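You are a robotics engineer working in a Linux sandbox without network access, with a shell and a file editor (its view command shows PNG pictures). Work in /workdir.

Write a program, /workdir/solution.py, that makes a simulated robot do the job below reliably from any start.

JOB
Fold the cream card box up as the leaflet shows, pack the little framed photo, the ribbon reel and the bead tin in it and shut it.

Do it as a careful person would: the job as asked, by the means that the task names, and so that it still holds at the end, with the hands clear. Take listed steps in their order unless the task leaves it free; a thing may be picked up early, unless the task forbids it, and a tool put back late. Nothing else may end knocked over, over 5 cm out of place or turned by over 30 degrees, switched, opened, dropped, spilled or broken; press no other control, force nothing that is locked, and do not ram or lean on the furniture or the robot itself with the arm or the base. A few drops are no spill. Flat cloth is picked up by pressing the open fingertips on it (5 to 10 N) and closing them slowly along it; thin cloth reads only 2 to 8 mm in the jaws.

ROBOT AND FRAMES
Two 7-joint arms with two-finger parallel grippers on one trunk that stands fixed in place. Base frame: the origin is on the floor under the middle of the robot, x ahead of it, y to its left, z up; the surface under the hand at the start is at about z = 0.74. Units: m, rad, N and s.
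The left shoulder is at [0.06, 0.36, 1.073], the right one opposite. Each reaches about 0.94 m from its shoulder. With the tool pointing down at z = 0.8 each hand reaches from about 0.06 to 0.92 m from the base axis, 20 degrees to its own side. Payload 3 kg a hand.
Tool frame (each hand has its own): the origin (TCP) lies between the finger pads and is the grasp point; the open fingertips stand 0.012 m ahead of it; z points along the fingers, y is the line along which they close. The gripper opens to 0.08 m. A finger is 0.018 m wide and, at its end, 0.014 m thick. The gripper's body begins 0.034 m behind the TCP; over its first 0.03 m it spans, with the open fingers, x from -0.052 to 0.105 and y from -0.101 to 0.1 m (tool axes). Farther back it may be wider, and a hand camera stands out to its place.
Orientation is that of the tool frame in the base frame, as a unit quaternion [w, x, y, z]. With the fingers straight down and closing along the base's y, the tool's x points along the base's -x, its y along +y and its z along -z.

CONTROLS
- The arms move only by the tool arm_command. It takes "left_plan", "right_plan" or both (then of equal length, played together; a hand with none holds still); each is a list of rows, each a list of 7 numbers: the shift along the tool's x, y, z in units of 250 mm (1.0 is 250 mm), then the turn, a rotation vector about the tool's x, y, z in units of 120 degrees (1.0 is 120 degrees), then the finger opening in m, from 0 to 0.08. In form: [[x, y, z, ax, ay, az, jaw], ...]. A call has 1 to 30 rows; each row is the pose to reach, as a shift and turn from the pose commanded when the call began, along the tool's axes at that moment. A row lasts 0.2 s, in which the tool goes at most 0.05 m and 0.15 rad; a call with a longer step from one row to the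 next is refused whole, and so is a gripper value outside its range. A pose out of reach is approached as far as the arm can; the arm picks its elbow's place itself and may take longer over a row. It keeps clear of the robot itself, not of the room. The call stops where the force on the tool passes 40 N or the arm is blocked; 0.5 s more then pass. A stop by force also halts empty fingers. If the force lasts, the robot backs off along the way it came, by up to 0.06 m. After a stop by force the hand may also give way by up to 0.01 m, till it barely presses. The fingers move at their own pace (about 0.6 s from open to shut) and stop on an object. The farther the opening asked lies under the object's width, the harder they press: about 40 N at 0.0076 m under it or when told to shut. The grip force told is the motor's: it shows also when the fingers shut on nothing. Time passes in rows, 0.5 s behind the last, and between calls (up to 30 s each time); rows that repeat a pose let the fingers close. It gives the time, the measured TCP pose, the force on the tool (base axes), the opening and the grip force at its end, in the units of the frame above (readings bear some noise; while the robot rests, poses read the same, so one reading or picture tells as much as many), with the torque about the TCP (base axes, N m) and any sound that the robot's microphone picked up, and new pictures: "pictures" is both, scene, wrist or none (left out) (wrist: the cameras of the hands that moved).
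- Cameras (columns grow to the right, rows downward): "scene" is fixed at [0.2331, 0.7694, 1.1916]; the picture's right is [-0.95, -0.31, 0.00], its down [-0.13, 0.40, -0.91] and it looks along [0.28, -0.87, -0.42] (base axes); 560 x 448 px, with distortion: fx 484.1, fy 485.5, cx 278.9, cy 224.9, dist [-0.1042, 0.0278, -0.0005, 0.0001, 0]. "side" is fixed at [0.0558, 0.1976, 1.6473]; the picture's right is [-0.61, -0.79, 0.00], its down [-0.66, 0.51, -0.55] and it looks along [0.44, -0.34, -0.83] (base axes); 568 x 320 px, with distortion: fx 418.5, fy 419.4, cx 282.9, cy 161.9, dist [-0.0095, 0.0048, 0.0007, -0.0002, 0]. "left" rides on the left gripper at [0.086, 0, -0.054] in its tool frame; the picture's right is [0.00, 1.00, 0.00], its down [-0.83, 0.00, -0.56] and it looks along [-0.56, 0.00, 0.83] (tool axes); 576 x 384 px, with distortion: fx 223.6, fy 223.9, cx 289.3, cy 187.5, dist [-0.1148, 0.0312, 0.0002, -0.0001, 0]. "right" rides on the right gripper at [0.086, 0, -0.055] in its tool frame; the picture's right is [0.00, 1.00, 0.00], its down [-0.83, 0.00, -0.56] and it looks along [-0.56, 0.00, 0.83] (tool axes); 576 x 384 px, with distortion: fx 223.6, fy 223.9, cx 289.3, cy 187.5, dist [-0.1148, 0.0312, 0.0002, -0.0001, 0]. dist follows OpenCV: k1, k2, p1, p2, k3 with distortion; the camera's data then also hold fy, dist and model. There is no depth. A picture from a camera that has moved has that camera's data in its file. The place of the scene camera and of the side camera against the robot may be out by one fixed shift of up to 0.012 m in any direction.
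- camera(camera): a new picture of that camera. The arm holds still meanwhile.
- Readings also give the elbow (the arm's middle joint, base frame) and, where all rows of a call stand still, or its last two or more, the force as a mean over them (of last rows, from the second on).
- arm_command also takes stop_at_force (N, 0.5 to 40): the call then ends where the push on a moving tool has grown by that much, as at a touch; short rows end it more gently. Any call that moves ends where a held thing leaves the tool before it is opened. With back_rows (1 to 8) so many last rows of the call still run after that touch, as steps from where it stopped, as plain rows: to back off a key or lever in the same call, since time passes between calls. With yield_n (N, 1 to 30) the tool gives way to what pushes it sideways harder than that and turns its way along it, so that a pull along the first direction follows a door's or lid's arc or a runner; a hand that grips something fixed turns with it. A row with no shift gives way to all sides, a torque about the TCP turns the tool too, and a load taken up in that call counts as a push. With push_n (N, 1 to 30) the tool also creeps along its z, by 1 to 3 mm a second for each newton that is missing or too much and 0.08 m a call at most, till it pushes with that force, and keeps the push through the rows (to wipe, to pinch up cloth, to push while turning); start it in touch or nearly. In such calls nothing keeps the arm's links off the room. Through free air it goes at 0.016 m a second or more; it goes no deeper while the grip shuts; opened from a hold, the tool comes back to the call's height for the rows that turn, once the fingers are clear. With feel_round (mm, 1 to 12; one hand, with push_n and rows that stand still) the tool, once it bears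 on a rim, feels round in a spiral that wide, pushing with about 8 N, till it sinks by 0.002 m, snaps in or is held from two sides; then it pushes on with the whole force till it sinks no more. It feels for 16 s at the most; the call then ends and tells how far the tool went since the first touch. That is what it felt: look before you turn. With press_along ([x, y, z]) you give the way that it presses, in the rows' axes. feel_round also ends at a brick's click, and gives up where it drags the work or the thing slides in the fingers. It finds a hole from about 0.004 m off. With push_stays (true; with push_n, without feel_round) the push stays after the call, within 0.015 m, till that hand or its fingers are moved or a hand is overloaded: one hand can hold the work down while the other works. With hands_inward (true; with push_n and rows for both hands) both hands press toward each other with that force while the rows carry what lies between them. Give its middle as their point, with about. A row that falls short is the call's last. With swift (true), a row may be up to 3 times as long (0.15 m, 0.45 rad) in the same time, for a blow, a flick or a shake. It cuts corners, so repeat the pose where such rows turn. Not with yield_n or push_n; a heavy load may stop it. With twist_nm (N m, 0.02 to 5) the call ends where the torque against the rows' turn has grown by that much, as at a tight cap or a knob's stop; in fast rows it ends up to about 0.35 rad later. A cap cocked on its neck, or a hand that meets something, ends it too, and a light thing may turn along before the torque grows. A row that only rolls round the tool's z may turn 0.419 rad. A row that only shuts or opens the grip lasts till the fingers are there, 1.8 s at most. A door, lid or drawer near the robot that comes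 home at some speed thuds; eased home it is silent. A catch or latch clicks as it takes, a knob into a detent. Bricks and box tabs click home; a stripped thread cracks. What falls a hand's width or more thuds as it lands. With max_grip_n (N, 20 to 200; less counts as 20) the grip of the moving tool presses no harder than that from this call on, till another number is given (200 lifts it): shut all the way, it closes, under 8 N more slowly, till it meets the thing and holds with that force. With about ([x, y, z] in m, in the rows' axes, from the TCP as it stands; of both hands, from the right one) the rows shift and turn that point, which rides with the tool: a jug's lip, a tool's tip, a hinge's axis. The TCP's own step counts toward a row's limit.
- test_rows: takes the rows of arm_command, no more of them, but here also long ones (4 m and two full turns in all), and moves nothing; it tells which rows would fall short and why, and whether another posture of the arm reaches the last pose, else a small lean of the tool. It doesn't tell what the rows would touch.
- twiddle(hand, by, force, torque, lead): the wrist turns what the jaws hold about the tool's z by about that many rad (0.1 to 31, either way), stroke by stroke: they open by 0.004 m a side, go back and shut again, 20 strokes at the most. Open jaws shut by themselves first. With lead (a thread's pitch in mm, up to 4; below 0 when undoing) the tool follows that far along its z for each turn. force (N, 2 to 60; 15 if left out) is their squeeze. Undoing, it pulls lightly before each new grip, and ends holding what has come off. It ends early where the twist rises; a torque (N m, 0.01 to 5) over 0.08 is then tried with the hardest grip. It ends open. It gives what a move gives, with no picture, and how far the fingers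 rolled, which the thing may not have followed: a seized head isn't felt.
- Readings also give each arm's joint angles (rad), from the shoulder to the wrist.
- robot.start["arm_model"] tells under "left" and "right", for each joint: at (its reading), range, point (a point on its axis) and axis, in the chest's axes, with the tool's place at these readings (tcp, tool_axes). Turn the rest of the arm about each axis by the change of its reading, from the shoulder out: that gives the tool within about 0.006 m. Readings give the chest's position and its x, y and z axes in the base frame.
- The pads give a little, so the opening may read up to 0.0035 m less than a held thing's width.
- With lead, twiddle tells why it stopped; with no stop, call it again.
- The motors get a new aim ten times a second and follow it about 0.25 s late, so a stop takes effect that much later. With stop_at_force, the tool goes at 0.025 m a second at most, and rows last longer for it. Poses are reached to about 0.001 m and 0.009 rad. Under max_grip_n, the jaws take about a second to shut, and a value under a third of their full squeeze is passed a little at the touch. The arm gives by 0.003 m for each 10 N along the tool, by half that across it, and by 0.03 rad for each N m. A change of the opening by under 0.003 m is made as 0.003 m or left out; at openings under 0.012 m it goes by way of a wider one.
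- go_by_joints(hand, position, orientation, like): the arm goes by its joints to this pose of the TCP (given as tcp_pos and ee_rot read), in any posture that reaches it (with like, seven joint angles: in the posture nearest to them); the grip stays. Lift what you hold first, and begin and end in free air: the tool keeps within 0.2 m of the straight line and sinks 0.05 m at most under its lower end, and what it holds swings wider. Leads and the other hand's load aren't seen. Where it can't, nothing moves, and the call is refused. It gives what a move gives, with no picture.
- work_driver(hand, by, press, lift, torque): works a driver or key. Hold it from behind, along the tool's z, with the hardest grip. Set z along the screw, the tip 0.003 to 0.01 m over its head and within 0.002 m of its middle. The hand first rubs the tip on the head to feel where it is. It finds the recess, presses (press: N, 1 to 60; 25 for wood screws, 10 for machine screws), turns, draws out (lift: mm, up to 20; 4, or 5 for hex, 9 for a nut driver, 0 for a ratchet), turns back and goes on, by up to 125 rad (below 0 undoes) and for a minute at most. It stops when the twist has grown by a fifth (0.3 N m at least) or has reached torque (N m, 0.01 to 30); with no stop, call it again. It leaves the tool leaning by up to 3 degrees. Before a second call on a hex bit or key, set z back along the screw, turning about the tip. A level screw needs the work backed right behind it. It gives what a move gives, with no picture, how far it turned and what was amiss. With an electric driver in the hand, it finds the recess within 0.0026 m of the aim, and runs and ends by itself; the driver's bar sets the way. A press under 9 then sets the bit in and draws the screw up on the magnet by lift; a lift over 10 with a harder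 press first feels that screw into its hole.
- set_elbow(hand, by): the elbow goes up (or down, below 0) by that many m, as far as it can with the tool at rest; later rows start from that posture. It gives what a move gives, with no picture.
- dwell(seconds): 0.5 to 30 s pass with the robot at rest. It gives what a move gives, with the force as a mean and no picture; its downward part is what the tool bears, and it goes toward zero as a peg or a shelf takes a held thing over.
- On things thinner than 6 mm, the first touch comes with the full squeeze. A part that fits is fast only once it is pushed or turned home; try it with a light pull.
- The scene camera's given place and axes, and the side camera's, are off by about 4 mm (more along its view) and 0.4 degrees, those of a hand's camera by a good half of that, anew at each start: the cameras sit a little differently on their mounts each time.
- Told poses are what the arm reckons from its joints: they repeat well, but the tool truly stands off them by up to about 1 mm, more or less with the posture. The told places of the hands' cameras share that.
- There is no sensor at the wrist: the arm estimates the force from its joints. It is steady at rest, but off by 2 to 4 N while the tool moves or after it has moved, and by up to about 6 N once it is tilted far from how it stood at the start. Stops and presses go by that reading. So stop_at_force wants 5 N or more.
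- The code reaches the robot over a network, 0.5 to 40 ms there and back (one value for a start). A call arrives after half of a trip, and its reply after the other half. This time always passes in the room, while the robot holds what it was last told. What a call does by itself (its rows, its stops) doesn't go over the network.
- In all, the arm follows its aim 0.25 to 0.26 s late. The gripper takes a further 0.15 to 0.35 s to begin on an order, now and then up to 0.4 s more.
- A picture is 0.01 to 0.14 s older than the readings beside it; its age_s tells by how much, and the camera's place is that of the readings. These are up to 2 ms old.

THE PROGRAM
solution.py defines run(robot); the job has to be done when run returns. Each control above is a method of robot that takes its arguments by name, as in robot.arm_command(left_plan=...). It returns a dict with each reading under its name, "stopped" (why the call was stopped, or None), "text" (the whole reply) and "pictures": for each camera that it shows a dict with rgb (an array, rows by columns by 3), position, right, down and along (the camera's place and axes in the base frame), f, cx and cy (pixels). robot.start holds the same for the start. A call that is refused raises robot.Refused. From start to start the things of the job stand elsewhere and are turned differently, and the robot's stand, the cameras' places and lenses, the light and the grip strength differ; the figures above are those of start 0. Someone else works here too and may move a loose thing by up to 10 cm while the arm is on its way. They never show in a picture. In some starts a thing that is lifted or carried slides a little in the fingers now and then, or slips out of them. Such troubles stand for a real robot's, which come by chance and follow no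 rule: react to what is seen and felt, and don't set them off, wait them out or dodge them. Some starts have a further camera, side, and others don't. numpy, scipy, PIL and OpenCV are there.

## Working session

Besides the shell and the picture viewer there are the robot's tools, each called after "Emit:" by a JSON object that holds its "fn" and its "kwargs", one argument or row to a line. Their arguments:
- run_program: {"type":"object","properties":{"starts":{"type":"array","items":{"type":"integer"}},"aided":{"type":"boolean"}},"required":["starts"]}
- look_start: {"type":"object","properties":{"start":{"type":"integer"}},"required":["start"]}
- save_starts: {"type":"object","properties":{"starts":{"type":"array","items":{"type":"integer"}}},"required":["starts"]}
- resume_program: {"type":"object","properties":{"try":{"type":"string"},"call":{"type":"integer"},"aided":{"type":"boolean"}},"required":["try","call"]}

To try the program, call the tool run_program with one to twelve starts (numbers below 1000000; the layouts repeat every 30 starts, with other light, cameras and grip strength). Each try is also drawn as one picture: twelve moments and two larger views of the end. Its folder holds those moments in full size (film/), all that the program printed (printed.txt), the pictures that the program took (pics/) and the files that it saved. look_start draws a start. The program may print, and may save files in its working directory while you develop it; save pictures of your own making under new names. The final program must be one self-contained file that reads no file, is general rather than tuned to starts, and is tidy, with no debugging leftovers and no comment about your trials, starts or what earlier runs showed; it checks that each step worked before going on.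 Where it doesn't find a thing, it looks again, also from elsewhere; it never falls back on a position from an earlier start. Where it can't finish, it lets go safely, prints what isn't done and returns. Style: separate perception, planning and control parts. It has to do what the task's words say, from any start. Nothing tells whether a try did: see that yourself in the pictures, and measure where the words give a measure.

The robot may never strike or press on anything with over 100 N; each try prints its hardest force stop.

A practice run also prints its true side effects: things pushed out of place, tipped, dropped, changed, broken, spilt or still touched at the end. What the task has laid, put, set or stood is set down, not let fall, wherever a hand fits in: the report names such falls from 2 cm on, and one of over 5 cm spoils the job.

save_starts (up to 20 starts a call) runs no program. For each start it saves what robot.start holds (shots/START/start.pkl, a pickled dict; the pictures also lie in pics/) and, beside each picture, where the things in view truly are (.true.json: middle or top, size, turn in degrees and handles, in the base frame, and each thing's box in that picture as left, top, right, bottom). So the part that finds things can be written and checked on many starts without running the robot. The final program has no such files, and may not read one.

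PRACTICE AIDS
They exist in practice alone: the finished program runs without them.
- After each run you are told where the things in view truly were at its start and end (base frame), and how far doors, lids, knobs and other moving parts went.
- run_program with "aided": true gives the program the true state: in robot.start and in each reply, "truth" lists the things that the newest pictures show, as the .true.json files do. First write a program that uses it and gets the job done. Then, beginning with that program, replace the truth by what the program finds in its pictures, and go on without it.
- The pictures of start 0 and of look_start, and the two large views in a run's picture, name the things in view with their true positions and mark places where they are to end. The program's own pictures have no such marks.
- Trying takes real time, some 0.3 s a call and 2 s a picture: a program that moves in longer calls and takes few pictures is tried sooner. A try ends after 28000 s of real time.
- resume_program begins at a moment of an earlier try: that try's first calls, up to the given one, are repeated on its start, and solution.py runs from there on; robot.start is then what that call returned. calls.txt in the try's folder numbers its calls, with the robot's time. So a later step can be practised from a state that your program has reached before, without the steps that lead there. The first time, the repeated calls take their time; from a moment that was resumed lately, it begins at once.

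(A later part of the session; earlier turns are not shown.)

```bash
cd /workdir && cat dev/p/e_job.py
```

```text
# ======================================================================================
# The job
# ======================================================================================

ATTEMPTS = 4
ROLL = ('front wall', 'wall top', 'inner wall')
UNLOCKED = ((0, 20, 20), (45, 28, 24), (52, 56, 49), (51, 34, 75))      # what a roll may spring back to

Step = namedtuple('Step', 'what action is_done hinges')


class Job:
    def __init__(self, robot):
        self.hands, self.scene = Hands(robot), Scene()
        self.doubtful, self.rivals, self.holder = [], [], None

    @property
    def stance(self):
        return Stance(self.scene.box)

    def angle(self, hinge):
        return self.scene.box.angles[hinge]

    def expect(self, angles, besides=(), tipped=None):
        """Notes the folds that a move should leave; the next look measures them, but not those besides."""
        before = self.scene.box
        self.scene.box = Box(before.pose, {**before.angles, **angles, **dict(besides)}, before.tipped if tipped is None else tipped)
        self.doubtful, self.rivals = list(angles), [before]

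    # ---------------------------------------------------------------- getting about

    def travel(self, hand, goal, height=None, then=()):
        """Up, across and down to a goal; the hand turns only well away from the other one.

        With a height the hand keeps to it exactly; otherwise it flies well above the box, into a
        posture that also suits the poses to be taken then."""
        hands, stance = self.hands, self.stance
        if hand == self.holder:
            self.holder = None
            hands.move(hand, [shifted(hands.aim[hand], Z * 18)], step=6)
        start, other, outward = hands.aim[hand], hands.aim[HANDS[hand == 'left']].position, stance.outward(hand)
        level = TABLE_Z + (height or max(135, stance.height() + 70))
        rise, over = (shifted(pose, Z * max(0, level - pose.position[2])) for pose in (start, goal))
        turning = np.linalg.norm(turn_between(start.axes, goal.axes)) > 0.45
        apart = 240 if turning else 190 if abs((goal.position - start.position) @ stance.ex) > 80 else 0
        leave, arrive = (shifted(pose, outward * max(0, apart - (pose.position - other) @ outward) * (apart > 0))
                         for pose in (rise, over))
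        rise, leave, arrive, over = (within_reach(hand, pose) for pose in (rise, leave, arrive, over))
        way = [pose for last, pose in ((start, rise), (rise, leave)) if np.linalg.norm(pose.position - last.position) > 4]
        if not height:
            hands.move(hand, way)
            hands.fly(hand, arrive, [over, goal, *then])
            way = []
        way += [arrive, over] + [shifted(goal, Z * z) for z in (48, 36, 24, 13, 4) if z < (over.position - goal.position)[2]]
        hands.move(hand, way + [goal], trim=True)

    def watch(self):
        """Takes both hands up to their ends of the box, the outer one first."""
        stance = self.stance
        for hand in sorted(HANDS, key=lambda h: (self.hands.aim[h].position - stance.watching(h).position) @ stance.outward(h)):
            self.travel(hand, stance.watching(hand))

    def overlook(self, x, y=0.0):
        goals = {hand: Pose(vec(x, y + side * 215, TABLE_Z + 305), tool(-X, -10), OPEN) for hand, side in zip(HANDS, (1, -1))}
        for hand in HANDS[::1 if y > 0 else -1]:
            self.hands.fly(hand, goals[hand])
        self.hands.move_both({hand: [goal] for hand, goal in goals.items()}, trim=True)
        return self.views()

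    def let_go(self):
        """Frees both hands from whatever they were at; one that holds the box down goes last."""
        busy = sorted(HANDS, key=lambda h: h == self.holder)
        self.holder = None
        for _ in range(2):
            busy = [hand for hand in busy if not self.attempt(f'free the {hand} hand', partial(self.free, hand))]

    def free(self, hand):
        """Sets down what the hand carries, opens it a little and lifts it."""
        hands = self.hands
        now = hands.measured(hand)
        hands.aim[hand] = now._replace(jaw=hands.aim[hand].jaw)
        height = now.position[2] - TABLE_Z
        if 35 < now.jaw < 60 and now.jaw > hands.aim[hand].jaw + 4:
            hands.feel(hand, shifted(hands.aim[hand], Z * (16 - height)), 6)
        if 2 < now.jaw < 60 and height < 200:
            hands.grip(hand, now.jaw + 14)
        start = hands.aim[hand]
        if start.position[2] < TABLE_Z + 150:
            outward = self.stance.outward(hand) if self.scene.box else 0 * X
            hands.move(hand, [shifted(start, Z * 65), shifted(start, Z * (TABLE_Z + 215 - start.position[2]) + 40 * outward)], step=15)

    # ---------------------------------------------------------------- looking

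    def views(self):
        return [self.hands.view(hand) for hand in HANDS]

    def survey(self):
        for x in (380, 480, 560, 420, 520):
            try:
                views = self.overlook(x)
                self.scene.box = Scene.find_blank(views)
                if self.scene.box is None:
                    continue
                views += self.overlook(self.scene.box.pose[0] + 40, self.scene.box.at(0, 64, 0)[1])
                self.watch()
                if self.scene.survey(views + self.views(), self.scene.box):
                    self.hands.wall = min(self.hands.wall, self.scene.table.right_end)
                    return
            except (Trouble, ValueError) as trouble:
                print(f'Looking for the box: {trouble}.')
        raise Trouble('the flat box was not found')

    def inspect(self):
        """Looks at the box from both ends, and from higher up if it is not found."""
        self.watch()
        views = self.views()
        if not self.scene.follow_box(views, self.doubtful, self.rivals):
            views = self.overlook(self.scene.box.pose[0], self.scene.box.at(0, 64, 0)[1])
            if not self.scene.follow_box(views, self.doubtful, self.rivals):
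                raise Trouble('the box was not found')
            self.watch()
        self.doubtful, self.rivals = [], []
        self.scene.follow_things(views)

    def confirm(self, hand):
        """A last look by the working hand, in case the box was moved meanwhile."""
        before = self.scene.box.pose
        if not self.scene.follow_box([self.hands.view(hand)]):
            raise Trouble('the box is not in sight')
        if np.linalg.norm((self.scene.box.pose - before) * (1, 1, 3)) > 9:
            raise Trouble('the box has been moved')

    def find(self, thing):
        """Looks for a thing from the usual places, then all along the table."""
        x = self.scene.box.pose[0]
        for spot in ((x, 0), (x, 130), (x, -130), (x - 110, 0), (x + 100, 0)):
            if thing in self.scene.follow_things(self.overlook(*spot)):
                return self.watch()
        raise Trouble(f'the {thing.name} was not found')

    # ---------------------------------------------------------------- moving the things and the box

    def others(self, thing):
        return {t: pose for t, pose in self.scene.places.items() if t is not thing}

    def approach(self, thing):
        """Takes a close look at a thing; gives the hand that is then over it and its camera's bearing against the thing."""
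        scene = self.scene
        for offset in (30, 10, 50, 30):
            if thing not in scene.places:
                self.find(thing)
            pose = scene.places.pop(thing)
            hand = nearer_hand(pose)
            turn = grasp_turn(scene.table, thing, pose, self.others(thing))
            axes = tool(vec(*heading(pose[2] + turn), 0))
            other = HANDS[hand == 'left']
            self.travel(other, self.stance.aside(other))
            self.travel(hand, Pose(on_table((0, 0), pose, 125) - axes[:, 0] * offset, axes, OPEN))
            seen = find_thing([self.hands.view(hand)], thing, CARD * (thing in scene.packed))
            if seen is not None:
                seen[2] = pose[2] if thing is REEL else pose[2] + wrap(seen[2] - pose[2], 180)
                scene.places[thing] = seen
                if np.linalg.norm((seen - pose) * (1, 1, 0.7)) < 15:
                    return hand, turn
        raise Trouble(f'the {thing.name} was not seen from close by')

    def pick(self, hand, thing, turn):
        """Grips a thing that the hand has approached."""
        pose = self.scene.places[thing]
        inside = thing in self.scene.packed and np.all(abs(self.scene.box.local(on_table((0, 0), pose))[:2]) < (SIDE_X, END_Y))
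        grip = Pose(on_table((0, 0), pose, 16 + CARD * inside), tool(vec(*heading(pose[2] + turn), 0)),
                    min(OPEN, thing.width + (9 if inside else 22)))
        self.travel(hand, shifted(grip, Z * (50 if inside else 22)), 70)
        if self.hands.feel(hand, grip, 10):
            raise Trouble(f'the fingers do not get down beside the {thing.name}')
        if abs(self.hands.grip(hand, thing.width - 9) - thing.width) > 4:
            self.hands.grip(hand, grip.jaw)
            raise Trouble(f'the fingers missed the {thing.name}')
        del self.scene.places[thing]

    def put(self, hand, thing, place, height):
        """Carries the held thing at this height of the tool, sets it down and lets go."""
        self.travel(hand, shifted(place, Z * 4), height)
        if self.hands.measured(hand).jaw < thing.width - 5:
            raise Trouble(f'the {thing.name} slipped out of the fingers')
        self.hands.move(hand, [place], step=2)
        self.hands.grip(hand, thing.width + 4)
        self.hands.move(hand, [shifted(self.hands.aim[hand], Z * z) for z in (10, 22, 80)])

    def set_aside(self, thing, room):
        hand, turn = self.approach(thing)
        spot = spare_place(self.scene.table, room, thing, self.scene.places[thing], self.others(thing))
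        self.pick(hand, thing, turn)
        self.put(hand, thing, self.hands.aim[hand]._replace(position=on_table((0, 0), spot, 16.3)), 40)
        self.scene.places[thing] = spot

    def take_handle(self):
        stance = self.stance
        hand, grip = stance.handle(30)
        other = HANDS[hand == 'left']
        self.travel(other, stance.aside(other))
        self.travel(hand, stance.handle(30, 40)[1])
        self.hands.move(hand, [grip], step=12, trim=True)
        self.hands.grip(hand, 12)
        if not 1 < self.hands.grip(hand, 0) < 14:
            raise Trouble('the fingers missed the wall of the box')
        return hand

    def drop_handle(self, hand):
        self.hands.grip(hand, 26)
        self.hands.move(hand, [self.stance.handle(26, 50)[1]], step=15)

    def slide_box(self, goal):
        hand, box = self.take_handle(), self.scene.box
        way = [box.but(pose) for pose in slide_path(box.pose, goal)]
        self.hands.move(hand, [Stance(b).handle(0)[1] for b in way], step=12, turn=3)
        self.scene.box = way[-1]
        self.drop_handle(hand)

    def make_room(self, folds):
        """Sets aside what lies in the way and, once it has a wall to take it by, slides the box to a good place."""
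        scene = self.scene
        for _ in range(6 if folds else 0):
            loose = {thing: pose for thing, pose in scene.places.items() if thing not in scene.packed}
            goal = work_place(scene.table, scene.box, loose, folds)
            room = room_needed(scene.table, scene.box, goal)
            blocking = in_the_way(scene.table, room, loose)
            if blocking:
                self.set_aside(blocking[0], room)
            elif goal is not scene.box.pose and self.angle(('side', self.stance.near)) > 70:
                self.slide_box(goal)
            else:
                return
            self.inspect()

    # ---------------------------------------------------------------- folding

    def hold_down(self, hand, x, y, camera_side, jaw, force):
        """Presses the card on the table with the open fingertips; the other hand then checks where it lies."""
        hands = self.hands
        contact = touching(self.scene.box.at(x, y, CARD), tool(camera_side), jaw)
        self.travel(hand, shifted(contact, Z * 6))
        idle, self.holder = hands.force(hand), hand
        hands.move(hand, [contact, pushing(hand, contact, -0.6 * force * Z)], step=3)
        felt = hands.force(hand) - idle
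        hands.move(hand, [pushing(hand, hands.aim[hand], (felt - force * Z) * (0.7, 0.7, 0.85))] * 2, step=3)
        if hands.force(hand)[2] - idle[2] < 0.5 * force or abs(hands.measured(hand).position[2] - contact.position[2]) > 2.5:
            raise Trouble('the fingertips do not hold the card down')
        self.confirm(HANDS[hand == 'left'])

    def lift_edge(self, blade, then, flat=True):
        """Raises a panel: the finger feels the card's height, then bears on its cut edge and swings it up."""
        hands, hand, length = self.hands, blade.hand, blade.length
        supported = (blade.origin[0] - self.scene.table.edge) / max(0.05, -blade.outward[0]) - 30
        probe, over = (min(length - 32, max(-35, supported)), 7) if flat else (-35, length + 8)
        self.travel(hand, blade.at(probe, 9), then=[blade.at(length + 8, 2), *then])
        hands.move(hand, [blade.at(probe, CARD / 2)], step=2)
        blade.felt[1] += blade.read(hands.measured(hand))[1] - CARD
        hands.move(hand, [blade.at(probe, over), blade.at(length + 4.5, over), blade.at(length + 4.5, 2)], step=12)
        height = 2.6 - blade.read(hands.measured(hand))[1]
        hands.move(hand, [blade.at(length + 4.5, height), blade.on_edge(0, 0, height), blade.on_edge(0, 6.6, height)], step=2)
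        blade.felt[0] += np.clip(blade.read(hands.measured(hand))[0] - length + 1, -4, 4) * flat
        hands.move(hand, [blade.on_edge(0, 11, height)], step=2)
        given = np.clip(length - 1 - blade.read(hands.measured(hand))[0], 0, 3) * flat
        hands.move(hand, [blade.on_edge(a, np.interp(a, (20, 60), (11 + 2 * given, 7)), height) for a in (0, 3, *range(7, 71, 7))])

    def fold_over(self, blade, start, peak, force, spread=False):
        """Bends a panel to a peak well past upright and holds it there, since it springs part of the way back."""
        hands, hand, length = self.hands, blade.hand, blade.length
        self.lift_edge(blade, [blade.on_face(peak)], flat=start < 3)
        hands.move(hand, [blade.at(18, length + 12), blade.at(length + 8, length)], step=15)
        way = [blade.on_face(a, np.interp(a, (120, peak), (4, force)) if force else 0, spread=spread)
               for a in np.linspace(20, peak, 15)]
        hands.move(hand, [blade.at(length + 8, 8)] + way + way[-1:] * 2)
        hands.wait(8)
        hands.move(hand, [blade.on_face(a, spread=spread) for a in np.linspace(peak, 48, 10)]
                   + [blade.at(length + 6, length - 8), blade.at(length + 6, length + 20)])

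    def fold_side(self, hinge):
        stance, side = self.stance, hinge[1]
        end = 1 if side * stance.ex[1] * stance.ey[1] > 0.2 else -1
        hand, holder = (stance.back, stance.front)[::end]
        self.hold_down(holder, 0, -97 * end, -side * stance.ex, OPEN, 28)
        blade = Blade(hand, self.scene.box, (side * SIDE_X, 50 * end), side * X, SIDE_LENGTH, end * stance.ey)
        start = self.angle(hinge)
        self.expect({hinge: 87}, {('front ear', side): -12, ('back ear', side): -12})
        self.fold_over(blade, start, 147, 12)

    def fold_ear(self, hinge):
        name, side = hinge
        end, stance = 1 if name == 'back ear' else -1, self.stance
        hand, holder = (stance.back, stance.front)[::end]
        self.hold_down(holder, 0, -150 if end > 0 else 200, -end * stance.ey, 60, 15)
        stance = self.stance
        self.expect({hinge: 92, ('side', side): 84})
        way = [ear_pose(stance, side, end, a) for a in np.linspace(0, 150, 15)]
        back = [ear_pose(stance, side, end, a)._replace(axes=way[-1].axes) for a in np.linspace(150, 55, 6)]
        back.append(shifted(back[-1], Z * 125))
        self.travel(hand, ear_pose(stance, side, end, 0, 21), then=way + back)
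        self.hands.move(hand, [ear_pose(stance, side, end, 0, 12)] + way + way[-1:])
        self.hands.wait(8)
        self.hands.move(hand, back)

    def true_sides(self):
        """Pushes the side walls upright again, so that the front ears stand clear of the front crease's ends."""
        stance = self.stance
        self.hold_down(stance.back, 0, 200, stance.ey, 60, 15)
        for side in (1, -1):
            blade = Blade(stance.front, self.scene.box, (side * SIDE_X, -35), side * X, SIDE_LENGTH, -stance.ey)
            self.expect({('side', side): 87})
            self.travel(stance.front, blade.at(22, 30))
            self.hands.move(stance.front, [blade.at(u, 30) for u in (8, -3.3, -6.3, -6.3, -6.3, -6.3, -2, 14)] + [blade.at(14, 70)])

    def roll_front(self):
        """Raises the front wall, rolls the inner wall over the ears and presses its tabs home."""
        hands, stance = self.hands, self.stance
        hand, x = stance.front, 38 * stance.near
        self.hold_down(stance.back, -x, 97, -stance.homeward, OPEN, 27)
        stance = self.stance
        blade = Blade(hand, stance.box, (x, -END_Y), -Y, 95, stance.homeward)
        wall, roll = self.angle('front wall'), self.angle('wall top') + self.angle('inner wall')
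        self.expect({'front wall': 89}, {'wall top': 85, 'inner wall': 95, ('side', 1): 89.5, ('side', -1): 89.5})
        self.rivals += [stance.box.but(angles=zip(ROLL, angles)) for angles in UNLOCKED]
        if roll < 12:
            lifter = Blade(hand, stance.box, (0, -125), -Y, 46.5, stance.homeward)
            self.lift_edge(lifter, [blade.at(104, 4), blade.at(-20, 10)])
            hands.wait(5)
            blade.felt = lifter.felt
            hands.move(hand, [blade.at(70, 62), blade.at(104, 58)])
        else:
            self.travel(hand, blade.at(104, 58) if roll < 80 else righting_path(stance, blade, wall)[0])
        raising, rolling, tucking = roll_paths(blade)
        for way in (raising, rolling, tucking) if roll < 80 else (righting_path(stance, blade, wall), tucking[8:]):
            hands.move(hand, way, step=8, sliding=True)
        hands.move(hand, pinch_path(stance, blade), sliding=True)
        if not 6 < hands.measured(hand).jaw < 12.5:
            raise Trouble('the inner wall did not come upright')
        hands.grip(hand, 13)
        self.seat_tabs(blade)
        hands.move(hand, [backing_pose(stance, blade, u, z, 0, jaw) for u, z, jaw in ((3.5, 12, 13), *[(8, 12, 24)] * 3, (8, 70, 24))],
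                   step=15, sliding=True)

    def seat_tabs(self, blade):
        """The palm's edge presses the roll down, harder and harder, while the inner finger keeps the tabs over their slots."""
        hands, hand, stance = self.hands, blade.hand, self.stance
        astride = backing_pose(stance, blade, 3.5, 12, 0, 13, lean=12)
        hands.move(hand, [astride], step=3, turn=4)
        idle = hands.force(hand)
        hands.move(hand, [shifted(astride, -6 * Z)], step=2)
        hands.move(hand, [pushing(hand, rocked(stance, hands.aim[hand], 7), -3 * stance.ey)], step=1.5, sliding=True)
        for force in (20, 28, 33, 35, 35):
            lack = force - np.linalg.norm(hands.force(hand) - idle)
            hands.move(hand, [pushing(hand, hands.aim[hand], -0.7 * lack * Z)] * 4, step=2, sliding=True)
        hands.move(hand, [astride], step=3, sliding=True)

    def crease_back(self):
        """Folds the back wall by tipping the tray up onto it, which leaves the lid flat on the table."""
        hands, stance = self.hands, self.stance
        self.hold_down(stance.back, 0, 245, stance.ey, 60, 25)
        stance, start = self.stance, self.angle('back wall')
        self.travel(stance.front, tipping_pose(stance, start, gap=12))
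        self.expect({'back wall': 43}, tipped=True)
        hands.move(stance.front, [tipping_pose(stance, start, gap=2), tipping_pose(stance, start, 11)], step=3)
        hands.move(stance.front, [tipping_pose(stance, a, 11) for a in np.linspace(start, 86, 30)])
        hands.wait(8)
        hands.move(stance.front, [tipping_pose(stance, a, np.interp(a, (50, 86), (3, 11))) for a in np.linspace(86, 50, 12)]
                   + [tipping_pose(stance, 48, gap=8), tipping_pose(stance, 45, gap=25)])

    def hold_lid(self):
        stance = self.stance
        self.travel(stance.back, stance.above(stance.back, 370, 200))
        self.hold_down(stance.front, 0, 136, -stance.ey, 60, 27)

    def fold_wing(self, hinge):
        self.hold_lid()
        stance, side, start = self.stance, hinge[1], self.angle(hinge)
        self.expect({hinge: 94})
        blade = Blade(stance.back, stance.box, (side * WING_X, 239), side * X, WING_LENGTH, stance.ey, 10)
        self.fold_over(blade, start, 156, 7)

    def fold_flap(self):
        self.hold_lid()
        stance, start = self.stance, self.angle('flap')
        self.expect({'flap': 62})
        blade = Blade(stance.back, stance.box, (40 * stance.near, FLAP_Y), Y, FLAP_LENGTH, stance.homeward)
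        self.fold_over(blade, start, 104, 0, spread=True)

    def set_tray_down(self):
        hand, box = self.take_handle(), self.scene.box
        self.expect({'back wall': 40}, tipped=False)
        self.hands.move(hand, [Stance(box.but(angles={'back wall': a})).handle(0)[1]
                               for a in np.linspace(box.angles['back wall'], 0, 14)])
        self.drop_handle(hand)

    # ---------------------------------------------------------------- packing and shutting

    def is_packed(self, thing):
        """Whether the thing was last seen on the box's floor, clear of the walls and of where flap and wings come down."""
        if thing not in self.scene.places:
            return False
        x, y, _ = self.scene.box.local(on_table(footprint(thing), self.scene.places[thing])).T
        return abs(x).max() < 76 and y.min() > -62 and y.max() < 72

    def pack(self, things):
        """Packs the first of these things that is not in the box."""
        thing = next((thing for thing in things if not self.is_packed(thing)), things[-1])
        if thing not in self.scene.places:
            self.find(thing)
        if self.is_packed(thing):
            return
        hand, turn = self.approach(thing)
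        if self.is_packed(thing):
            return
        stance = self.stance
        self.pick(hand, thing, turn)
        over_lid = stance.box.local(self.hands.aim[hand].position)[1] > END_Y
        self.scene.packed.add(thing)
        self.put(hand, thing, Pose(stance.box.at(*thing.seat, 19), tool(stance.outward(hand)), thing.width - 9),
                 stance.height() + 30 if over_lid else 72)

    def bring_lid_over(self, wall, lid):
        """One hand backs the front wall; the other raises the back wall and the lid and then spans their corner."""
        hands, stance = self.hands, self.stance
        front, back = stance.front, stance.back
        self.travel(front, stance.poking(front, -90, 38, 35))
        hands.move(front, [stance.poking(front, -END_Y - 2, 38, 35)], step=6, trim=True)
        along = np.interp(wall + lid, (60, 85), (130, 95))
        behind = lid_pose(stance, wall, lid, along + 2, gap=14)
        self.travel(back, shifted(behind, 25 * stance.ey))
        way = [behind] + [lid_pose(stance, a, lid, along) for a in np.linspace(wall, 88, 10)]
        way += [lid_pose(stance, 88, max(a, lid), min(along, r), jaw) for a, r, jaw in ((10, 128, 20), (20, 120, 50), (30, 105, OPEN))]
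        hands.move(back, way)
        hands.move(back, [lid_pose(stance, 86, 40, 88, OPEN), spanning_pose(stance, 43, 7.5)], step=15)
        hands.move(back, [spanning_pose(stance, a) for a in (42, 38)], step=5)
        hands.move(front, [stance.poking(front, -120, 40, 35), stance.poking(front, -120, 95, 30)], step=20)

    def shut(self):
        """One hand lowers the lid while the other keeps the flap bent in, till it is well down behind the front roll."""
        hands, stance = self.hands, self.stance
        front, back = stance.front, stance.back
        wall, lid = self.angle('back wall'), self.angle('lid')
        ajar = 180 - wall - lid
        self.travel(back, stance.aside(back))
        self.expect({'back wall': 88, 'lid': 92})
        if ajar > 50:
            self.bring_lid_over(wall, lid)
        else:
            self.travel(front, stance.poking(front, -130, 95, 30))
            self.travel(back, spanning_pose(stance, ajar + 5, 7.5 + 0.7 * (90 - wall)))
        start = np.clip(ajar, 13, 22)
        hands.move(back, [spanning_pose(stance, a) for a in np.linspace(np.clip(ajar, 13, 38), start, 3)], step=5)
        hands.move(front, [flap_pose(stance, start, 55, gap=10)], step=20)
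        hands.move(front, [flap_pose(stance, start, a, n) for a, n in ((60, 0), (75, 1), (85, 2), (93, 3), (99, 4))], step=4)
        lowering = np.linspace(start, 7, 8)
        hands.move_both({front: [flap_pose(stance, a, 99, 4) for a in lowering], back: [spanning_pose(stance, a) for a in lowering]})
        hands.move(front, [stance.poking(front, -95, 66, 25), stance.poking(front, -170, 90, 25)], step=20)
        hands.move(back, [spanning_pose(stance, a) for a in (3, 0, -2)], turn=3)
        hands.wait(8)
        self.scene.box.angles['flap'] = 89
        hands.move(back, [shifted(hands.aim[back], stance.ey * y + Z * z) for y, z in ((5, 3), (12, 50))], step=5)

    # ---------------------------------------------------------------- the order of work

    def steps(self):
        def folding(what, action, least, *hinges):
            return Step(what, action, lambda: all(self.angle(hinge) > least for hinge in hinges), hinges)

        def packing(things):
            return Step(f'pack the {things[-1].name}', partial(self.pack, things), lambda: all(map(self.is_packed, things)), ())

        def pair(name, action, least):
            return [folding(f'fold the {which} {name}', partial(action, (name, side)), least, (name, side))
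                    for which, side in (('near', self.stance.near), ('far', -self.stance.near))]

        return [
            *pair('side', self.fold_side, 76), *pair('back ear', self.fold_ear, 65), *pair('front ear', self.fold_ear, 65),
            folding('true the sides', self.true_sides, 80, ('side', 1), ('side', -1)),
            Step('roll and lock the front wall', self.roll_front, lambda: self.angle('front wall') > 78 and self.hands.clicks,
                 ('front wall',)),
            folding('fold the back wall', self.crease_back, 28, 'back wall'),
            *pair('wing', self.fold_wing, 86), folding('fold the flap', self.fold_flap, 45, 'flap'),
            Step('set the tray down', self.set_tray_down, lambda: not self.scene.box.tipped, ()),
            *(packing(THINGS[:count]) for count in (1, 2, 3)),
            Step('shut the lid', self.shut, lambda: self.angle('back wall') + self.angle('lid') > 172, ())]

    @staticmethod
    def attempt(what, *actions):
        """Runs the actions in turn, and tells whether they all went through."""
        try:
            for action in actions:
                action()
        except (Trouble, ValueError) as trouble:
            print(f'Trying to {what}: {trouble}.')
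            return False
        return True

    def carry_out(self, step, later):
        folds = [s.hinges for s in (step, *later) if s.hinges and step.hinges]
        for _ in range(ATTEMPTS):
            if not self.attempt(step.what, partial(self.make_room, folds), step.action):
                self.scene.box, *self.rivals = *self.rivals, self.scene.box
                self.let_go()
            if not self.attempt('look at the box', self.inspect):
                self.let_go()
                self.inspect()
            if step.is_done():
                return
        raise Trouble(f'could not {step.what}')

    def run(self):
        remaining = ['fold the box', 'pack it', 'shut it']
        try:
            self.survey()
            steps = self.steps()
            for k, step in enumerate(steps):
                remaining = [later.what for later in steps[k:]]
                self.carry_out(step, steps[k + 1:])
            print('The box is folded, packed and shut.')
        except Exception as trouble:
            print(f'Giving up: {trouble}. Not done: {", ".join(remaining)}.')
            self.let_go()


def run(robot):
    Job(robot).run()
```

```bash
cd /workdir && cat dev/p/a_model.py dev/p/c_plan.py
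```

```text
"""Fold the cream card box as its leaflet shows, pack the photo, the reel and the tin, and shut it.

Lengths are in mm, angles in degrees and forces in N. The box frame lies on the table under the
middle of the box's floor, with y toward the lid. A hinge reads 0 when flat and 90 when folded.
"""
import itertools
import re
from collections import namedtuple
from functools import partial

import cv2
import numpy as np
from scipy.ndimage import gaussian_filter1d, map_coordinates
from scipy.optimize import least_squares
from scipy.spatial.transform import Rotation

HANDS = ('left', 'right')
TABLE_Z = 740.0
X, Y, Z = np.eye(3)


class Trouble(Exception):
    """A step did not go as it should."""


def vec(*values):
    return np.array(values, float)


def heading(angle):
    return vec(np.cos(np.radians(angle)), np.sin(np.radians(angle)))


def rot(axis, angle):
    return Rotation.from_rotvec(np.radians(angle) * axis / np.linalg.norm(axis)).as_matrix()


def wrap(angle, period=360):
    return (angle + period / 2) % period - period / 2


def on_table(points, pose, z=0.0):
    """Base-frame places of (x, y[, z]) points given in a frame that lies on the table at pose."""
    points = np.asarray(points, float)
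    if points.shape[-1] == 2:
        points = np.concatenate([points, np.zeros_like(points[..., :1])], -1)
    return points @ rot(Z, pose[2]).T + vec(pose[0], pose[1], TABLE_Z + z)


def rectangle(x0, x1, y0, y1):
    return np.array([(x0, y0), (x1, y0), (x1, y1), (x0, y1)], float)


# ======================================================================================
# The box and the things to pack
# ======================================================================================

CARD = 3.0
SIDE_X, SIDE_LENGTH = 86.5, 45.5
EAR_Y = 73.2
END_Y, WALL_HEIGHT, ROLL_WIDTH = 76.5, 45.2, 6.7
LID_LENGTH = 142.9
FLAP_Y, FLAP_LENGTH = 264.6, 37.4
WING_X, WING_LENGTH = 82.0, 36.5

Panel = namedtuple('Panel', 'parent hinge outward outline')


def blank_panels():
    """The panels of the flat blank, each after the panel it hangs on; names with 1 or -1 tell the side."""
    def tapered(y0, half0, y1, half1):
        return np.array([(half0, y0), (half1, y1), (-half1, y1), (-half0, y0)])

    panels = {
        'floor': Panel(None, 0 * X, Y, tapered(-END_Y, SIDE_X, END_Y, SIDE_X)),
        'front wall': Panel('floor', -END_Y * Y, -Y, tapered(-END_Y, 88, -121.7, 88)),
        'wall top': Panel('front wall', -121.7 * Y, -Y, tapered(-121.7, 85, -128.4, 85)),
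        'inner wall': Panel('wall top', -128.4 * Y, -Y, tapered(-128.4, 83.5, -171.5, 80.5)),
        'back wall': Panel('floor', END_Y * Y, Y, tapered(END_Y, 86, 121.7, 86)),
        'lid': Panel('back wall', 121.7 * Y, Y, tapered(121.7, WING_X, FLAP_Y, WING_X)),
        'flap': Panel('lid', FLAP_Y * Y, Y, tapered(FLAP_Y, 77, FLAP_Y + FLAP_LENGTH, 64))}
    for s in (1, -1):
        m = vec(s, 1)
        panels['side', s] = Panel('floor', s * SIDE_X * X, s * X, m * rectangle(SIDE_X, 132, -74, 74))
        panels['front ear', s] = Panel(('side', s), -EAR_Y * Y, -Y, m * [
            (89, -EAR_Y), (130, -EAR_Y), (130, -110), (120, -130.5), (89, -130.5)])
        panels['back ear', s] = Panel(('side', s), EAR_Y * Y, Y, m * [
            (89, EAR_Y), (130, EAR_Y), (130, 106), (120, 125.5), (89, 125.5)])
        panels['tab', s] = Panel('inner wall', -171.5 * Y, -Y, m * rectangle(30, 63, -174.5, -171.5))
        panels['wing', s] = Panel('lid', s * WING_X * X, s * X, m * [
            (WING_X, 128), (100, 138), (110, 150), (118.5, 169), (118.5, 243), (WING_X, 258)])
    return panels


PANELS = blank_panels()


def rim_points(outline, spacing=7.0):
    """Points along an outline, each as (underside, top side, top side a little farther along)."""
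    points = []
    for a, b in zip(outline, np.roll(outline, -1, 0)):
        length = np.linalg.norm(b - a)
        count = int(length // spacing)
        for t in (np.arange(count) + 0.5) / max(count, 1):
            p = a + (b - a) * t
            points.append([(*p, 0), (*p, CARD), (*(p + (b - a) / length), CARD)])
    return np.array(points)


RIMS = {name: rim_points(panel.outline) for name, panel in PANELS.items()}
SLABS = {name: np.array([(*p, z) for p in panel.outline for z in (0, CARD)]) for name, panel in PANELS.items()}


class Box:
    """Where the box lies (x, y, yaw) and how far its hinges are folded.

    While it is tipped, the back wall lies on the table and the tray stands up from it."""

    def __init__(self, pose, angles=None, tipped=False):
        self.pose = vec(*pose)
        self.angles = dict(angles or dict.fromkeys(PANELS, 0.0))
        self.tipped = tipped

    def but(self, pose=None, angles=()):
        return Box(self.pose if pose is None else pose, {**self.angles, **dict(angles)}, self.tipped)

    def toppled(self):
        return Box(self.pose, self.angles, not self.tipped)

    @property
    def axes(self):
        return rot(Z, self.pose[2])

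    def at(self, x, y, z):
        return on_table((x, y, z), self.pose)

    def seat(self, thing):
        return vec(*self.at(*thing.seat, 0)[:2], self.pose[2])

    def local(self, point):
        return (point - self.at(0, 0, 0)) @ self.axes

    def placed(self, points):
        """Base-frame places of points given panel by panel in the flat blank."""
        def hinged(frame, panel, angle):
            turn = rot(np.cross(panel.outward, Z), angle)
            pivot = panel.hinge + Z * CARD / 2
            return frame[0] @ turn, frame[1] + frame[0] @ (pivot - turn @ pivot)

        frames = {None: (self.axes, self.at(0, 0, 0))}
        if self.tipped:
            frames[None] = hinged(frames[None], PANELS['back wall'], -self.angles['back wall'])
        for name, panel in PANELS.items():
            frames[name] = hinged(frames[panel.parent], panel, self.angles[name])
        return [points[name] @ frames[name][0].T + frames[name][1] for name in PANELS]


# width: across the jaws; seat: place in the box; colour: test on log(R/G) and log(B/G) against the table
Thing = namedtuple('Thing', 'name width length height seat colour')
PHOTO = Thing('little framed photo', 54, 74, 17, (-30, -15), lambda red, blue: (red < -0.11) & (blue > 0.02))
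REEL = Thing('ribbon reel', 50, 50, 18, (24, 35), lambda red, blue: (red > 0.3) & (blue > 0.08))
TIN = Thing('bead tin', 42, 62, 18, (37, -25), lambda red, blue: (red > 0.0) & (blue < -0.38))
THINGS = (PHOTO, REEL, TIN)
REEL_LABEL = 41.0


def footprint(thing, margin=0.0):
    """Outline of a thing in its own frame, whose x runs across the jaws."""
    if thing is REEL:
        return np.array([heading(a) for a in range(0, 360, 15)]) * (thing.width / 2 + margin)
    return rectangle(-1, 1, -1, 1) * (vec(thing.width, thing.length) / 2 + margin)


# ======================================================================================
# Planning
# ======================================================================================

Pose = namedtuple('Pose', 'position axes jaw')
TIP, FINGER, HALF_FINGER = 12.0, 13.0, 8.7       # tips ahead of the tool point; a finger's thickness; half its width
OPEN, PALM = 80.0, 34.0
SHOULDER = {'left': vec(60, 360, 1073), 'right': vec(60, -360, 1073)}
WRIST_RANGE = (325, 745)          # level distances from the shoulder at which the wrist moves freely


def tool(camera_side, lean=0.0):
    """Tool axes with the fingers down and the camera to this side; lean tips the wrist toward the camera."""
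    return rot(np.cross(Z, camera_side), lean) @ np.array([camera_side, np.cross(camera_side, Z), -Z]).T


def touching(place, axes, jaw, point=(0, 0, TIP)):
    """The pose that puts a point of the tool at a place."""
    return Pose(place - axes @ vec(*point), axes, jaw)


def shifted(pose, shift, jaw=None):
    return Pose(pose.position + shift, pose.axes, pose.jaw if jaw is None else jaw)


def within_reach(hand, pose):
    """The pose, moved as far as needed to keep the wrist at an easy distance from the shoulder."""
    out = (pose.position - 227 * pose.axes[:, 2] - SHOULDER[hand]) * (1, 1, 0)
    span = np.linalg.norm(out)
    return shifted(pose, out * (np.clip(span, WRIST_RANGE[0] + 15, WRIST_RANGE[1]) / span - 1))


def pushing(hand, pose, force):
    """The aim beyond a pose in contact at which the arm's give makes it push with this force."""
    out = (pose.position - SHOULDER[hand]) * (1, 1, 0)
    out /= np.linalg.norm(out)
    return shifted(pose, 0.47 * force + 0.06 * force[2] * Z + 0.154 * (out * force[2] + Z * (out @ force)))


class Stance:
    """The box as the robot stands to it: which hand has which end, and which side is the near one."""

    def __init__(self, box):
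        self.box, self.ex, self.ey = box, box.axes[:, 0], box.axes[:, 1]
        self.near = 1 if self.ex[0] < 0 else -1
        self.front, self.back = HANDS[::self.near]
        self.homeward = self.near * self.ex

    def outward(self, hand):
        return -self.ey if hand == self.front else self.ey

    def height(self):
        return max(slab[:, 2].max() for slab in self.box.placed(SLABS)) - TABLE_Z

    def above(self, hand, y, z):
        return within_reach(hand, Pose(self.box.at(0, y, z), tool(self.outward(hand)), OPEN))

    def watching(self, hand):
        """Above the hand's own end of the box, with the camera on the whole of it."""
        if self.box.tipped:
            return self.above(hand, -70 if hand == self.front else 210, 265)
        return self.above(hand, -170 if hand == self.front else 200, max(200, self.height() + 65))

    def aside(self, hand):
        return self.above(hand, -320 if hand == self.front else 380, 225)

    def across(self, tilt):
        """Tool axes with the jaws along the box; tilt tips the wrist toward the lid end."""
        axes = rot(self.ex, -tilt) @ tool(self.homeward)
        return axes, np.sign(tool(self.homeward)[:, 1] @ -self.ey)

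    def poking(self, hand, y, z, lean, force=0.0):
        """Shut fingertips, leaning outward, with their inner edge at y, z on the box's middle line."""
        axes = tool(self.outward(hand), lean)
        return pushing(hand, touching(self.box.at(0, y, z), axes, 0, (-HALF_FINGER, 0, TIP)), -force * self.outward(hand))

    def handle(self, jaw, above=0.0):
        """The hand and its pose for gripping the box: by the front roll once that is there, else by the near side."""
        if self.box.angles['front wall'] < 80:
            return self.front, Pose(self.box.at(self.near * SIDE_X, 20, 36 + above), tool(-self.ey), jaw)
        tilt = self.box.angles['back wall'] * self.box.tipped
        y, z = vec(END_Y, CARD / 2) + 149.8 * heading(180 - tilt) + (39.5 + above) * heading(90 - tilt)
        return self.back if self.box.tipped else self.front, Pose(self.box.at(0, y, z), self.across(tilt)[0], jaw)


class Blade:
    """The outer face of a finger in the upright plane across a crease: u runs outward from it and z up."""

    def __init__(self, hand, box, crease, outward, length, camera_side, lean=0.0):
        self.hand, self.length, self.lean = hand, length, lean
        self.origin, self.outward = box.at(*crease, 0), box.axes @ outward
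        self.axes = tool(camera_side, lean)
        self.felt = vec(0, 0)             # where the crease proved to be, by touch

    def point(self, jaw):
        return vec(7.5 * np.sign(self.lean), -np.sign(self.axes[:, 1] @ self.outward) * (FINGER + jaw / 2), TIP)

    def place(self, u, z):
        return self.origin + self.outward * (u + self.felt[0]) + Z * (z + self.felt[1])

    def at(self, u, z, jaw=0.0, force=(0, 0)):
        pose = touching(self.place(u, z), self.axes, jaw, self.point(jaw))
        return pushing(self.hand, pose, self.outward * force[0] + Z * force[1])

    def read(self, pose):
        offset = pose.position + pose.axes @ self.point(0) - self.origin
        return vec(offset @ self.outward, offset[2]) - self.felt

    def on_edge(self, angle, force, height):
        """Pressing on the panel's cut edge, toward the crease, with the tip this high at the start."""
        u, z = vec(0, height + 0.8) + (self.length - 0.5) * heading(angle) + 0.8 * heading(angle - 90)
        return self.at(u - 0.5, z, force=-force * heading(angle))

    def on_face(self, angle, force=0.0, beyond=0.0, spread=False):
        """Pushing on the panel's outer face; spread keeps the other finger behind the crease."""
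        reach = self.length + beyond + np.interp(angle, (105, 140), (-13.5, -4.5))
        u, z = vec(0.07 * max(0, 105 - angle), CARD / 2) + reach * heading(angle) + CARD / 2 * heading(angle - 90)
        return self.at(u, z, max(0, 2 * (20 - u)) * spread, force * heading(angle + 90))

    def on_roll(self, wall, roll, along, jaw=0.0, drop=0.0):
        """On the inner wall, so far along it, with the front wall and the two creases at its top folded so far."""
        u, z = roll_point(wall, roll, along) + drop * vec(0.27, -1)
        return self.at(u, max(3, z), jaw)


def roll_point(wall, roll, along):
    return (vec(0, CARD / 2) + WALL_HEIGHT * heading(wall) + ROLL_WIDTH * heading(wall + roll / 2)
            + along * heading(wall + roll) + CARD / 2 * heading(wall + roll - 90))


def roll_paths(blade):
    """Raises the front wall and rolls the inner wall over it; the outer finger ends up backing the wall."""
    raising = [blade.at(104, 12), blade.at(102, 4)] + [
        blade.on_roll(wall, roll, 46, drop=27) for wall, roll in
        ((0, 37), (4, 45), (8, 52), (14, 57), (20, 62), (28, 65), (35, 68))]
    rolling = [blade.on_roll(*way) for way in (
        (42, 68, 18), (50, 68, 19), (58, 67, 20), (65, 66, 21, 20), (72, 65, 23, 30), (80, 64, 25, 40),
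        (85, 63, 28, 50), (90, 62, 31, 60), (90, 66, 35, 60), (90, 70, 39, 60), (90, 80, 42, 60), (90, 90, 44, 60))]
    tucking = []
    for stop in (105, 115, 125, 135, 145, 153, 160):
        for roll in (stop - 6, stop - 3, stop, stop):
            u, z = roll_point(89, roll, np.interp(roll, (90, 150), (31, 38.5)))
            tucking.append(blade.at(u - FINGER, z, 60 if roll < 116 else 4.5 - u))
    return raising, rolling, tucking


def backing_pose(stance, blade, u, z, rock, width, lean=0.0):
    """Jaws this wide astride the front wall, the outer pad's tip at u, z; the wrist rocks outward and leans along it."""
    axes, front = stance.across(-rock)
    return touching(blade.place(u, z), rot(np.cross(Z, stance.homeward), lean) @ axes, width, (0, front * width / 2, TIP))


def righting_path(stance, blade, wall):
    """Sets a rolled but unlocked front wall upright again, and brings the inner finger down on the inner wall."""
    way = [(wall, 25, 35, 60)] + [(a, 0, 35, 60) for a in np.linspace(wall - 5, 90, 7)]
    way += [(90, 0, 32, 38), (90, 0, 32, 38), (90, 1, 20, 36), (90, 2, 10, 36), (90, 3, 0, 36)]
    return [backing_pose(stance, blade, *(vec(0, CARD / 2) + 36 * heading(a) + (CARD / 2 + gap) * heading(a - 90)), rock, jaw)
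            for a, gap, rock, jaw in way]


def pinch_path(stance, blade):
    """Squeezes the inner wall upright with a rock of the wrist, so that its tabs come over their slots."""
    way = ((27, 9, 0), (27, 7, 0), (23, 7, 1), (19, 7, 3), (15, 7, 6), (12, 7, 9), (11, 7, 12), (10, 7, 6), (10, 7, 0))
    return [backing_pose(stance, blade, CARD / 2, z, rock, width)._replace(jaw=width * (width > 12))
            for width, z, rock in way for _ in range(5)]


def rocked(stance, pose, angle):
    """The pose turned about the palm, so that the fingertips swing toward the box's front."""
    return touching(pose.position - PALM * pose.axes[:, 2], rot(stance.ex, -angle) @ pose.axes, pose.jaw, (0, 0, -PALM))


def ear_pose(stance, side, end, angle, gap=0.0):
    """The narrow side of the fingertips on an ear that is folded by this angle."""
    along, inward = end * Y, -side * X
    cos, sin = heading(angle)
    place = vec(side * 87.5, end * EAR_Y, np.interp(angle, (0, 40, 90, 120, 158), (8, 9, 15, 11, 7)))
    place += 38 * (along * cos + inward * sin) + (CARD / 2 + gap) * (along * sin - inward * cos)
    cos, sin = heading(np.clip(angle, 5, 140))
    axes = tool(stance.box.axes @ (along * sin - inward * cos), np.interp(angle, (90, 140), (10, 4)))
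    return touching(stance.box.at(*place), axes, 0, (-HALF_FINGER, 0, TIP))


def tipping_pose(stance, angle, force=0.0, gap=0.0):
    """Fingertips on the front wall of the tray tipped by this angle, pushing toward the back crease."""
    y, z = (154.6 + gap) * heading(180 - angle) + 28.5 * heading(90 - angle)
    pose = stance.poking(stance.front, END_Y + y, CARD / 2 + z, 0)
    return pushing(stance.front, pose, -force * (stance.ey * y + Z * z) / np.hypot(y, z))


def lid_point(wall, lid, along, gap=0.0):
    return (vec(END_Y, CARD / 2) + WALL_HEIGHT * heading(wall) + along * heading(wall + lid)
            + (CARD / 2 + gap) * heading(wall + lid - 90))


def lid_pose(stance, wall, lid, along, jaw=0.0, gap=0.0):
    """The leading finger on the outside of the lid, the wrist leaning back."""
    axes, front = stance.across(50)
    corner = jaw / 2 + np.interp(130 - wall - lid, (-3, 3), (0, FINGER))
    return touching(stance.box.at(0, *lid_point(wall, lid, along, gap)), axes, jaw, (0, front * corner, TIP))


def spanning_pose(stance, ajar, gap=0.0):
    """Open jaws over the back corner: one finger backs the wall, the other holds the lid this far ajar."""
    axes, front = stance.across(ajar + np.degrees(np.arcsin(0.155 * np.cos(np.radians(ajar)))))
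    return touching(stance.box.at(0, END_Y + 2 + gap, 36), axes, OPEN, (0, -front * OPEN / 2, TIP))


def flap_pose(stance, ajar, flap, force=0.0, gap=0.0):
    """Fingertips on the flap of the lid that stands this far ajar, but never so low as to meet the front roll."""
    angle = 180 - ajar + flap
    y, z = lid_point(90, 90 - ajar, LID_LENGTH, -CARD / 2) + 22 * heading(angle) + (CARD / 2 + gap) * heading(angle - 90)
    return stance.poking(stance.front, y, max(z, 57), 25, force)


FOLDING_ROOM = (rectangle(-168, 168, -138, 260), rectangle(-88, 88, -212, 342))
# For folding each kind of panel: how far out and along the box the wrist stands, and how far out the hand reaches
REACH = {'side': (150, -50, 238), 'back ear': (156, 111, 222), 'front ear': (156, -111, 222), 'wing': (140, 270, 225),
         'front wall': (38, -195, 130), 'back wall': (0, -90, 100), 'flap': (38, 320, 130)}


def shortfall(table, poses, hinges):
    """For each pose of the box, by how much the room before the leaflet and the reach fall short for these folds."""
    stance, lack = Stance(Box(poses[0])), np.zeros(len(poses))
    places, ex, ey = poses[:, :2], heading(poses[:, 2]).T, heading(poses[:, 2] + 90).T
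    for hinge in hinges:
        name, side = hinge if isinstance(hinge, tuple) else (hinge, stance.near)
        wrist, y, hand = REACH[name]
        room = np.min([table.value(table.room, places + ex * side * hand + ey * (y + d)) for d in range(-60, 41, 20)], 0)
        span = np.linalg.norm(places + ex * side * wrist + ey * y - SHOULDER[stance.front if y < 0 else stance.back][:2], axis=1)
        lack = np.max([lack, 13 - room, WRIST_RANGE[0] - span, span - WRIST_RANGE[1]], 0)
    return lack


def slide_path(start, goal):
    """Poses of the box from start to goal: first round and toward the robot, then along the table's edge."""
    middle = (0, 64)
    goal = vec(*goal[:2], start[2] + wrap(goal[2] - start[2]))
    a, b = (vec(*on_table(middle, pose)[:2], pose[2]) for pose in (start, goal))
    bend = vec(b[0], a[1], b[2]) if b[0] < a[0] else vec(a[0], b[1], a[2])
    way = [p + (q - p) * t for p, q in ((a, bend), (bend, b)) for t in np.linspace(0.125, 1, 8)]
    return [vec(*on_table(-vec(*middle), w)[:2], w[2]) for w in way]


def swept(table, box, goal):
    """The cells that the box passes over on its way to goal."""
    return table.draw([slab for pose in [box.pose] + slide_path(box.pose, goal)[1::2] for slab in box.but(pose).placed(SLABS)])


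def room_needed(table, box, goal):
    """The cells that the box passes over on its way to goal and that the fingers need here and there."""
    outlines = [on_table(outline, goal) for outline in FOLDING_ROOM]
    outlines.append(on_table(rectangle(100, 168, -65, 65) * (Stance(box).near, 1), box.pose))
    return swept(table, box, goal) | table.draw(outlines)


def in_the_way(table, room, places):
    return [thing for thing, pose in places.items() if (room & table.draw([on_table(footprint(thing, 4), pose)])).any()]


def work_place(table, box, places, folds):
    """Where the box should lie for the first of these folds, so that all of them take few slides."""
    near, columns, slide = Stance(box).near, np.arange(80, 231, 10), 2.0
    poses = np.array([box.pose] + [(table.edge + x, near * y, 90 + 90 * near) for y in range(-20, 201, 20) for x in columns])
    x, y = poses[:, 0] - table.edge, near * poses[:, 1]
    unease = (np.maximum(0, 130 - x) / 500 + abs(y - 60) / 2000 + np.maximum(0, abs(wrap(poses[:, 2], 180)) - 5) / 4
              + np.max([0 * x, 72 - x, -30 - y, y - 210], 0))
    costs = np.zeros(len(poses))
    for hinges in folds[::-1]:
        costs = shortfall(table, poses, hinges) / 2 + unease + np.minimum(costs, costs.min() + slide)

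    def full_cost(k):
        room = room_needed(table, box, poses[k])
        overlap = (room & table.taken & ~table.tall).sum() + (swept(table, box, poses[k]) & table.tall).sum()
        return costs[k] + slide * (k > 0) + overlap / 4 + 0.8 * len(in_the_way(table, room, places))

    if costs[0] < costs.min() + 0.5 and full_cost(0) < costs.min() + slide:
        return box.pose
    rows = costs[1:].reshape(-1, len(columns))
    best = min([0, *(1 + np.arange(len(rows)) * len(columns) + rows.argmin(1))], key=full_cost)
    return poses[best] if best else box.pose


def nearer_hand(place):
    return 'left' if place[1] > 0 else 'right'


def grasp_choices(table, thing, pose, others):
    """(room to spare, ease for the wrist, bearing of the camera against the thing) for each way to grip it."""
    low = table.distance(table.taken | table.draw([on_table(footprint(t), p) for t, p in others.items()]))
    fingers = [(s * (thing.width / 2 + d), y) for s in (1, -1) for d in (5, 16, 28) for y in (-9, 9)]
    hand = [(x, y) for x in (-100, -50, 0, 50, 100) for y in (-31, 31)] + [(0, -52), (-20, 105), (20, 105)]
    easiest = 115 if nearer_hand(pose) == 'left' else -115
    choices = []
    for turn in range(0, 360, 30 if thing is REEL else 180):
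        frame = pose + (0, 0, turn)
        room = min(table.value(low, on_table(fingers, frame)).min(), table.value(table.room, on_table(hand, frame)).min())
        ease = 1 - abs(wrap(frame[2] + 90 - easiest)) / 125
        if ease > 0:
            choices.append((room, ease, turn + 90))
    return choices


def grasp_turn(table, thing, pose, others):
    return max(grasp_choices(table, thing, pose, others), key=lambda c: min(c[0], 10) + c[1])[2]


def spare_place(table, room, thing, pose, others):
    """The nearest place for a thing that is out of the way and where it can be gripped."""
    blocked = room | ~table.top | table.draw([on_table(footprint(t), p) for t, p in others.items()], 25)
    free = table.distance(blocked)
    spots = table.points[::2, ::2][free[::2, ::2] > thing.width / 2 + 12]
    spots = spots[(spots[:, 0] > table.edge + 60) & (np.linalg.norm(spots - SHOULDER[nearer_hand(pose)][:2], axis=1) < 790)]
    for spot in spots[np.argsort(np.linalg.norm(spots - pose[:2], axis=1))][:400]:
        place = vec(*spot, pose[2])
        if table.value(free, on_table(footprint(thing), place)).min() > 12 and \
                max(grasp_choices(table, thing, place, others))[0] > 10:
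            return place
    raise Trouble(f'there is no free place for the {thing.name}')
```

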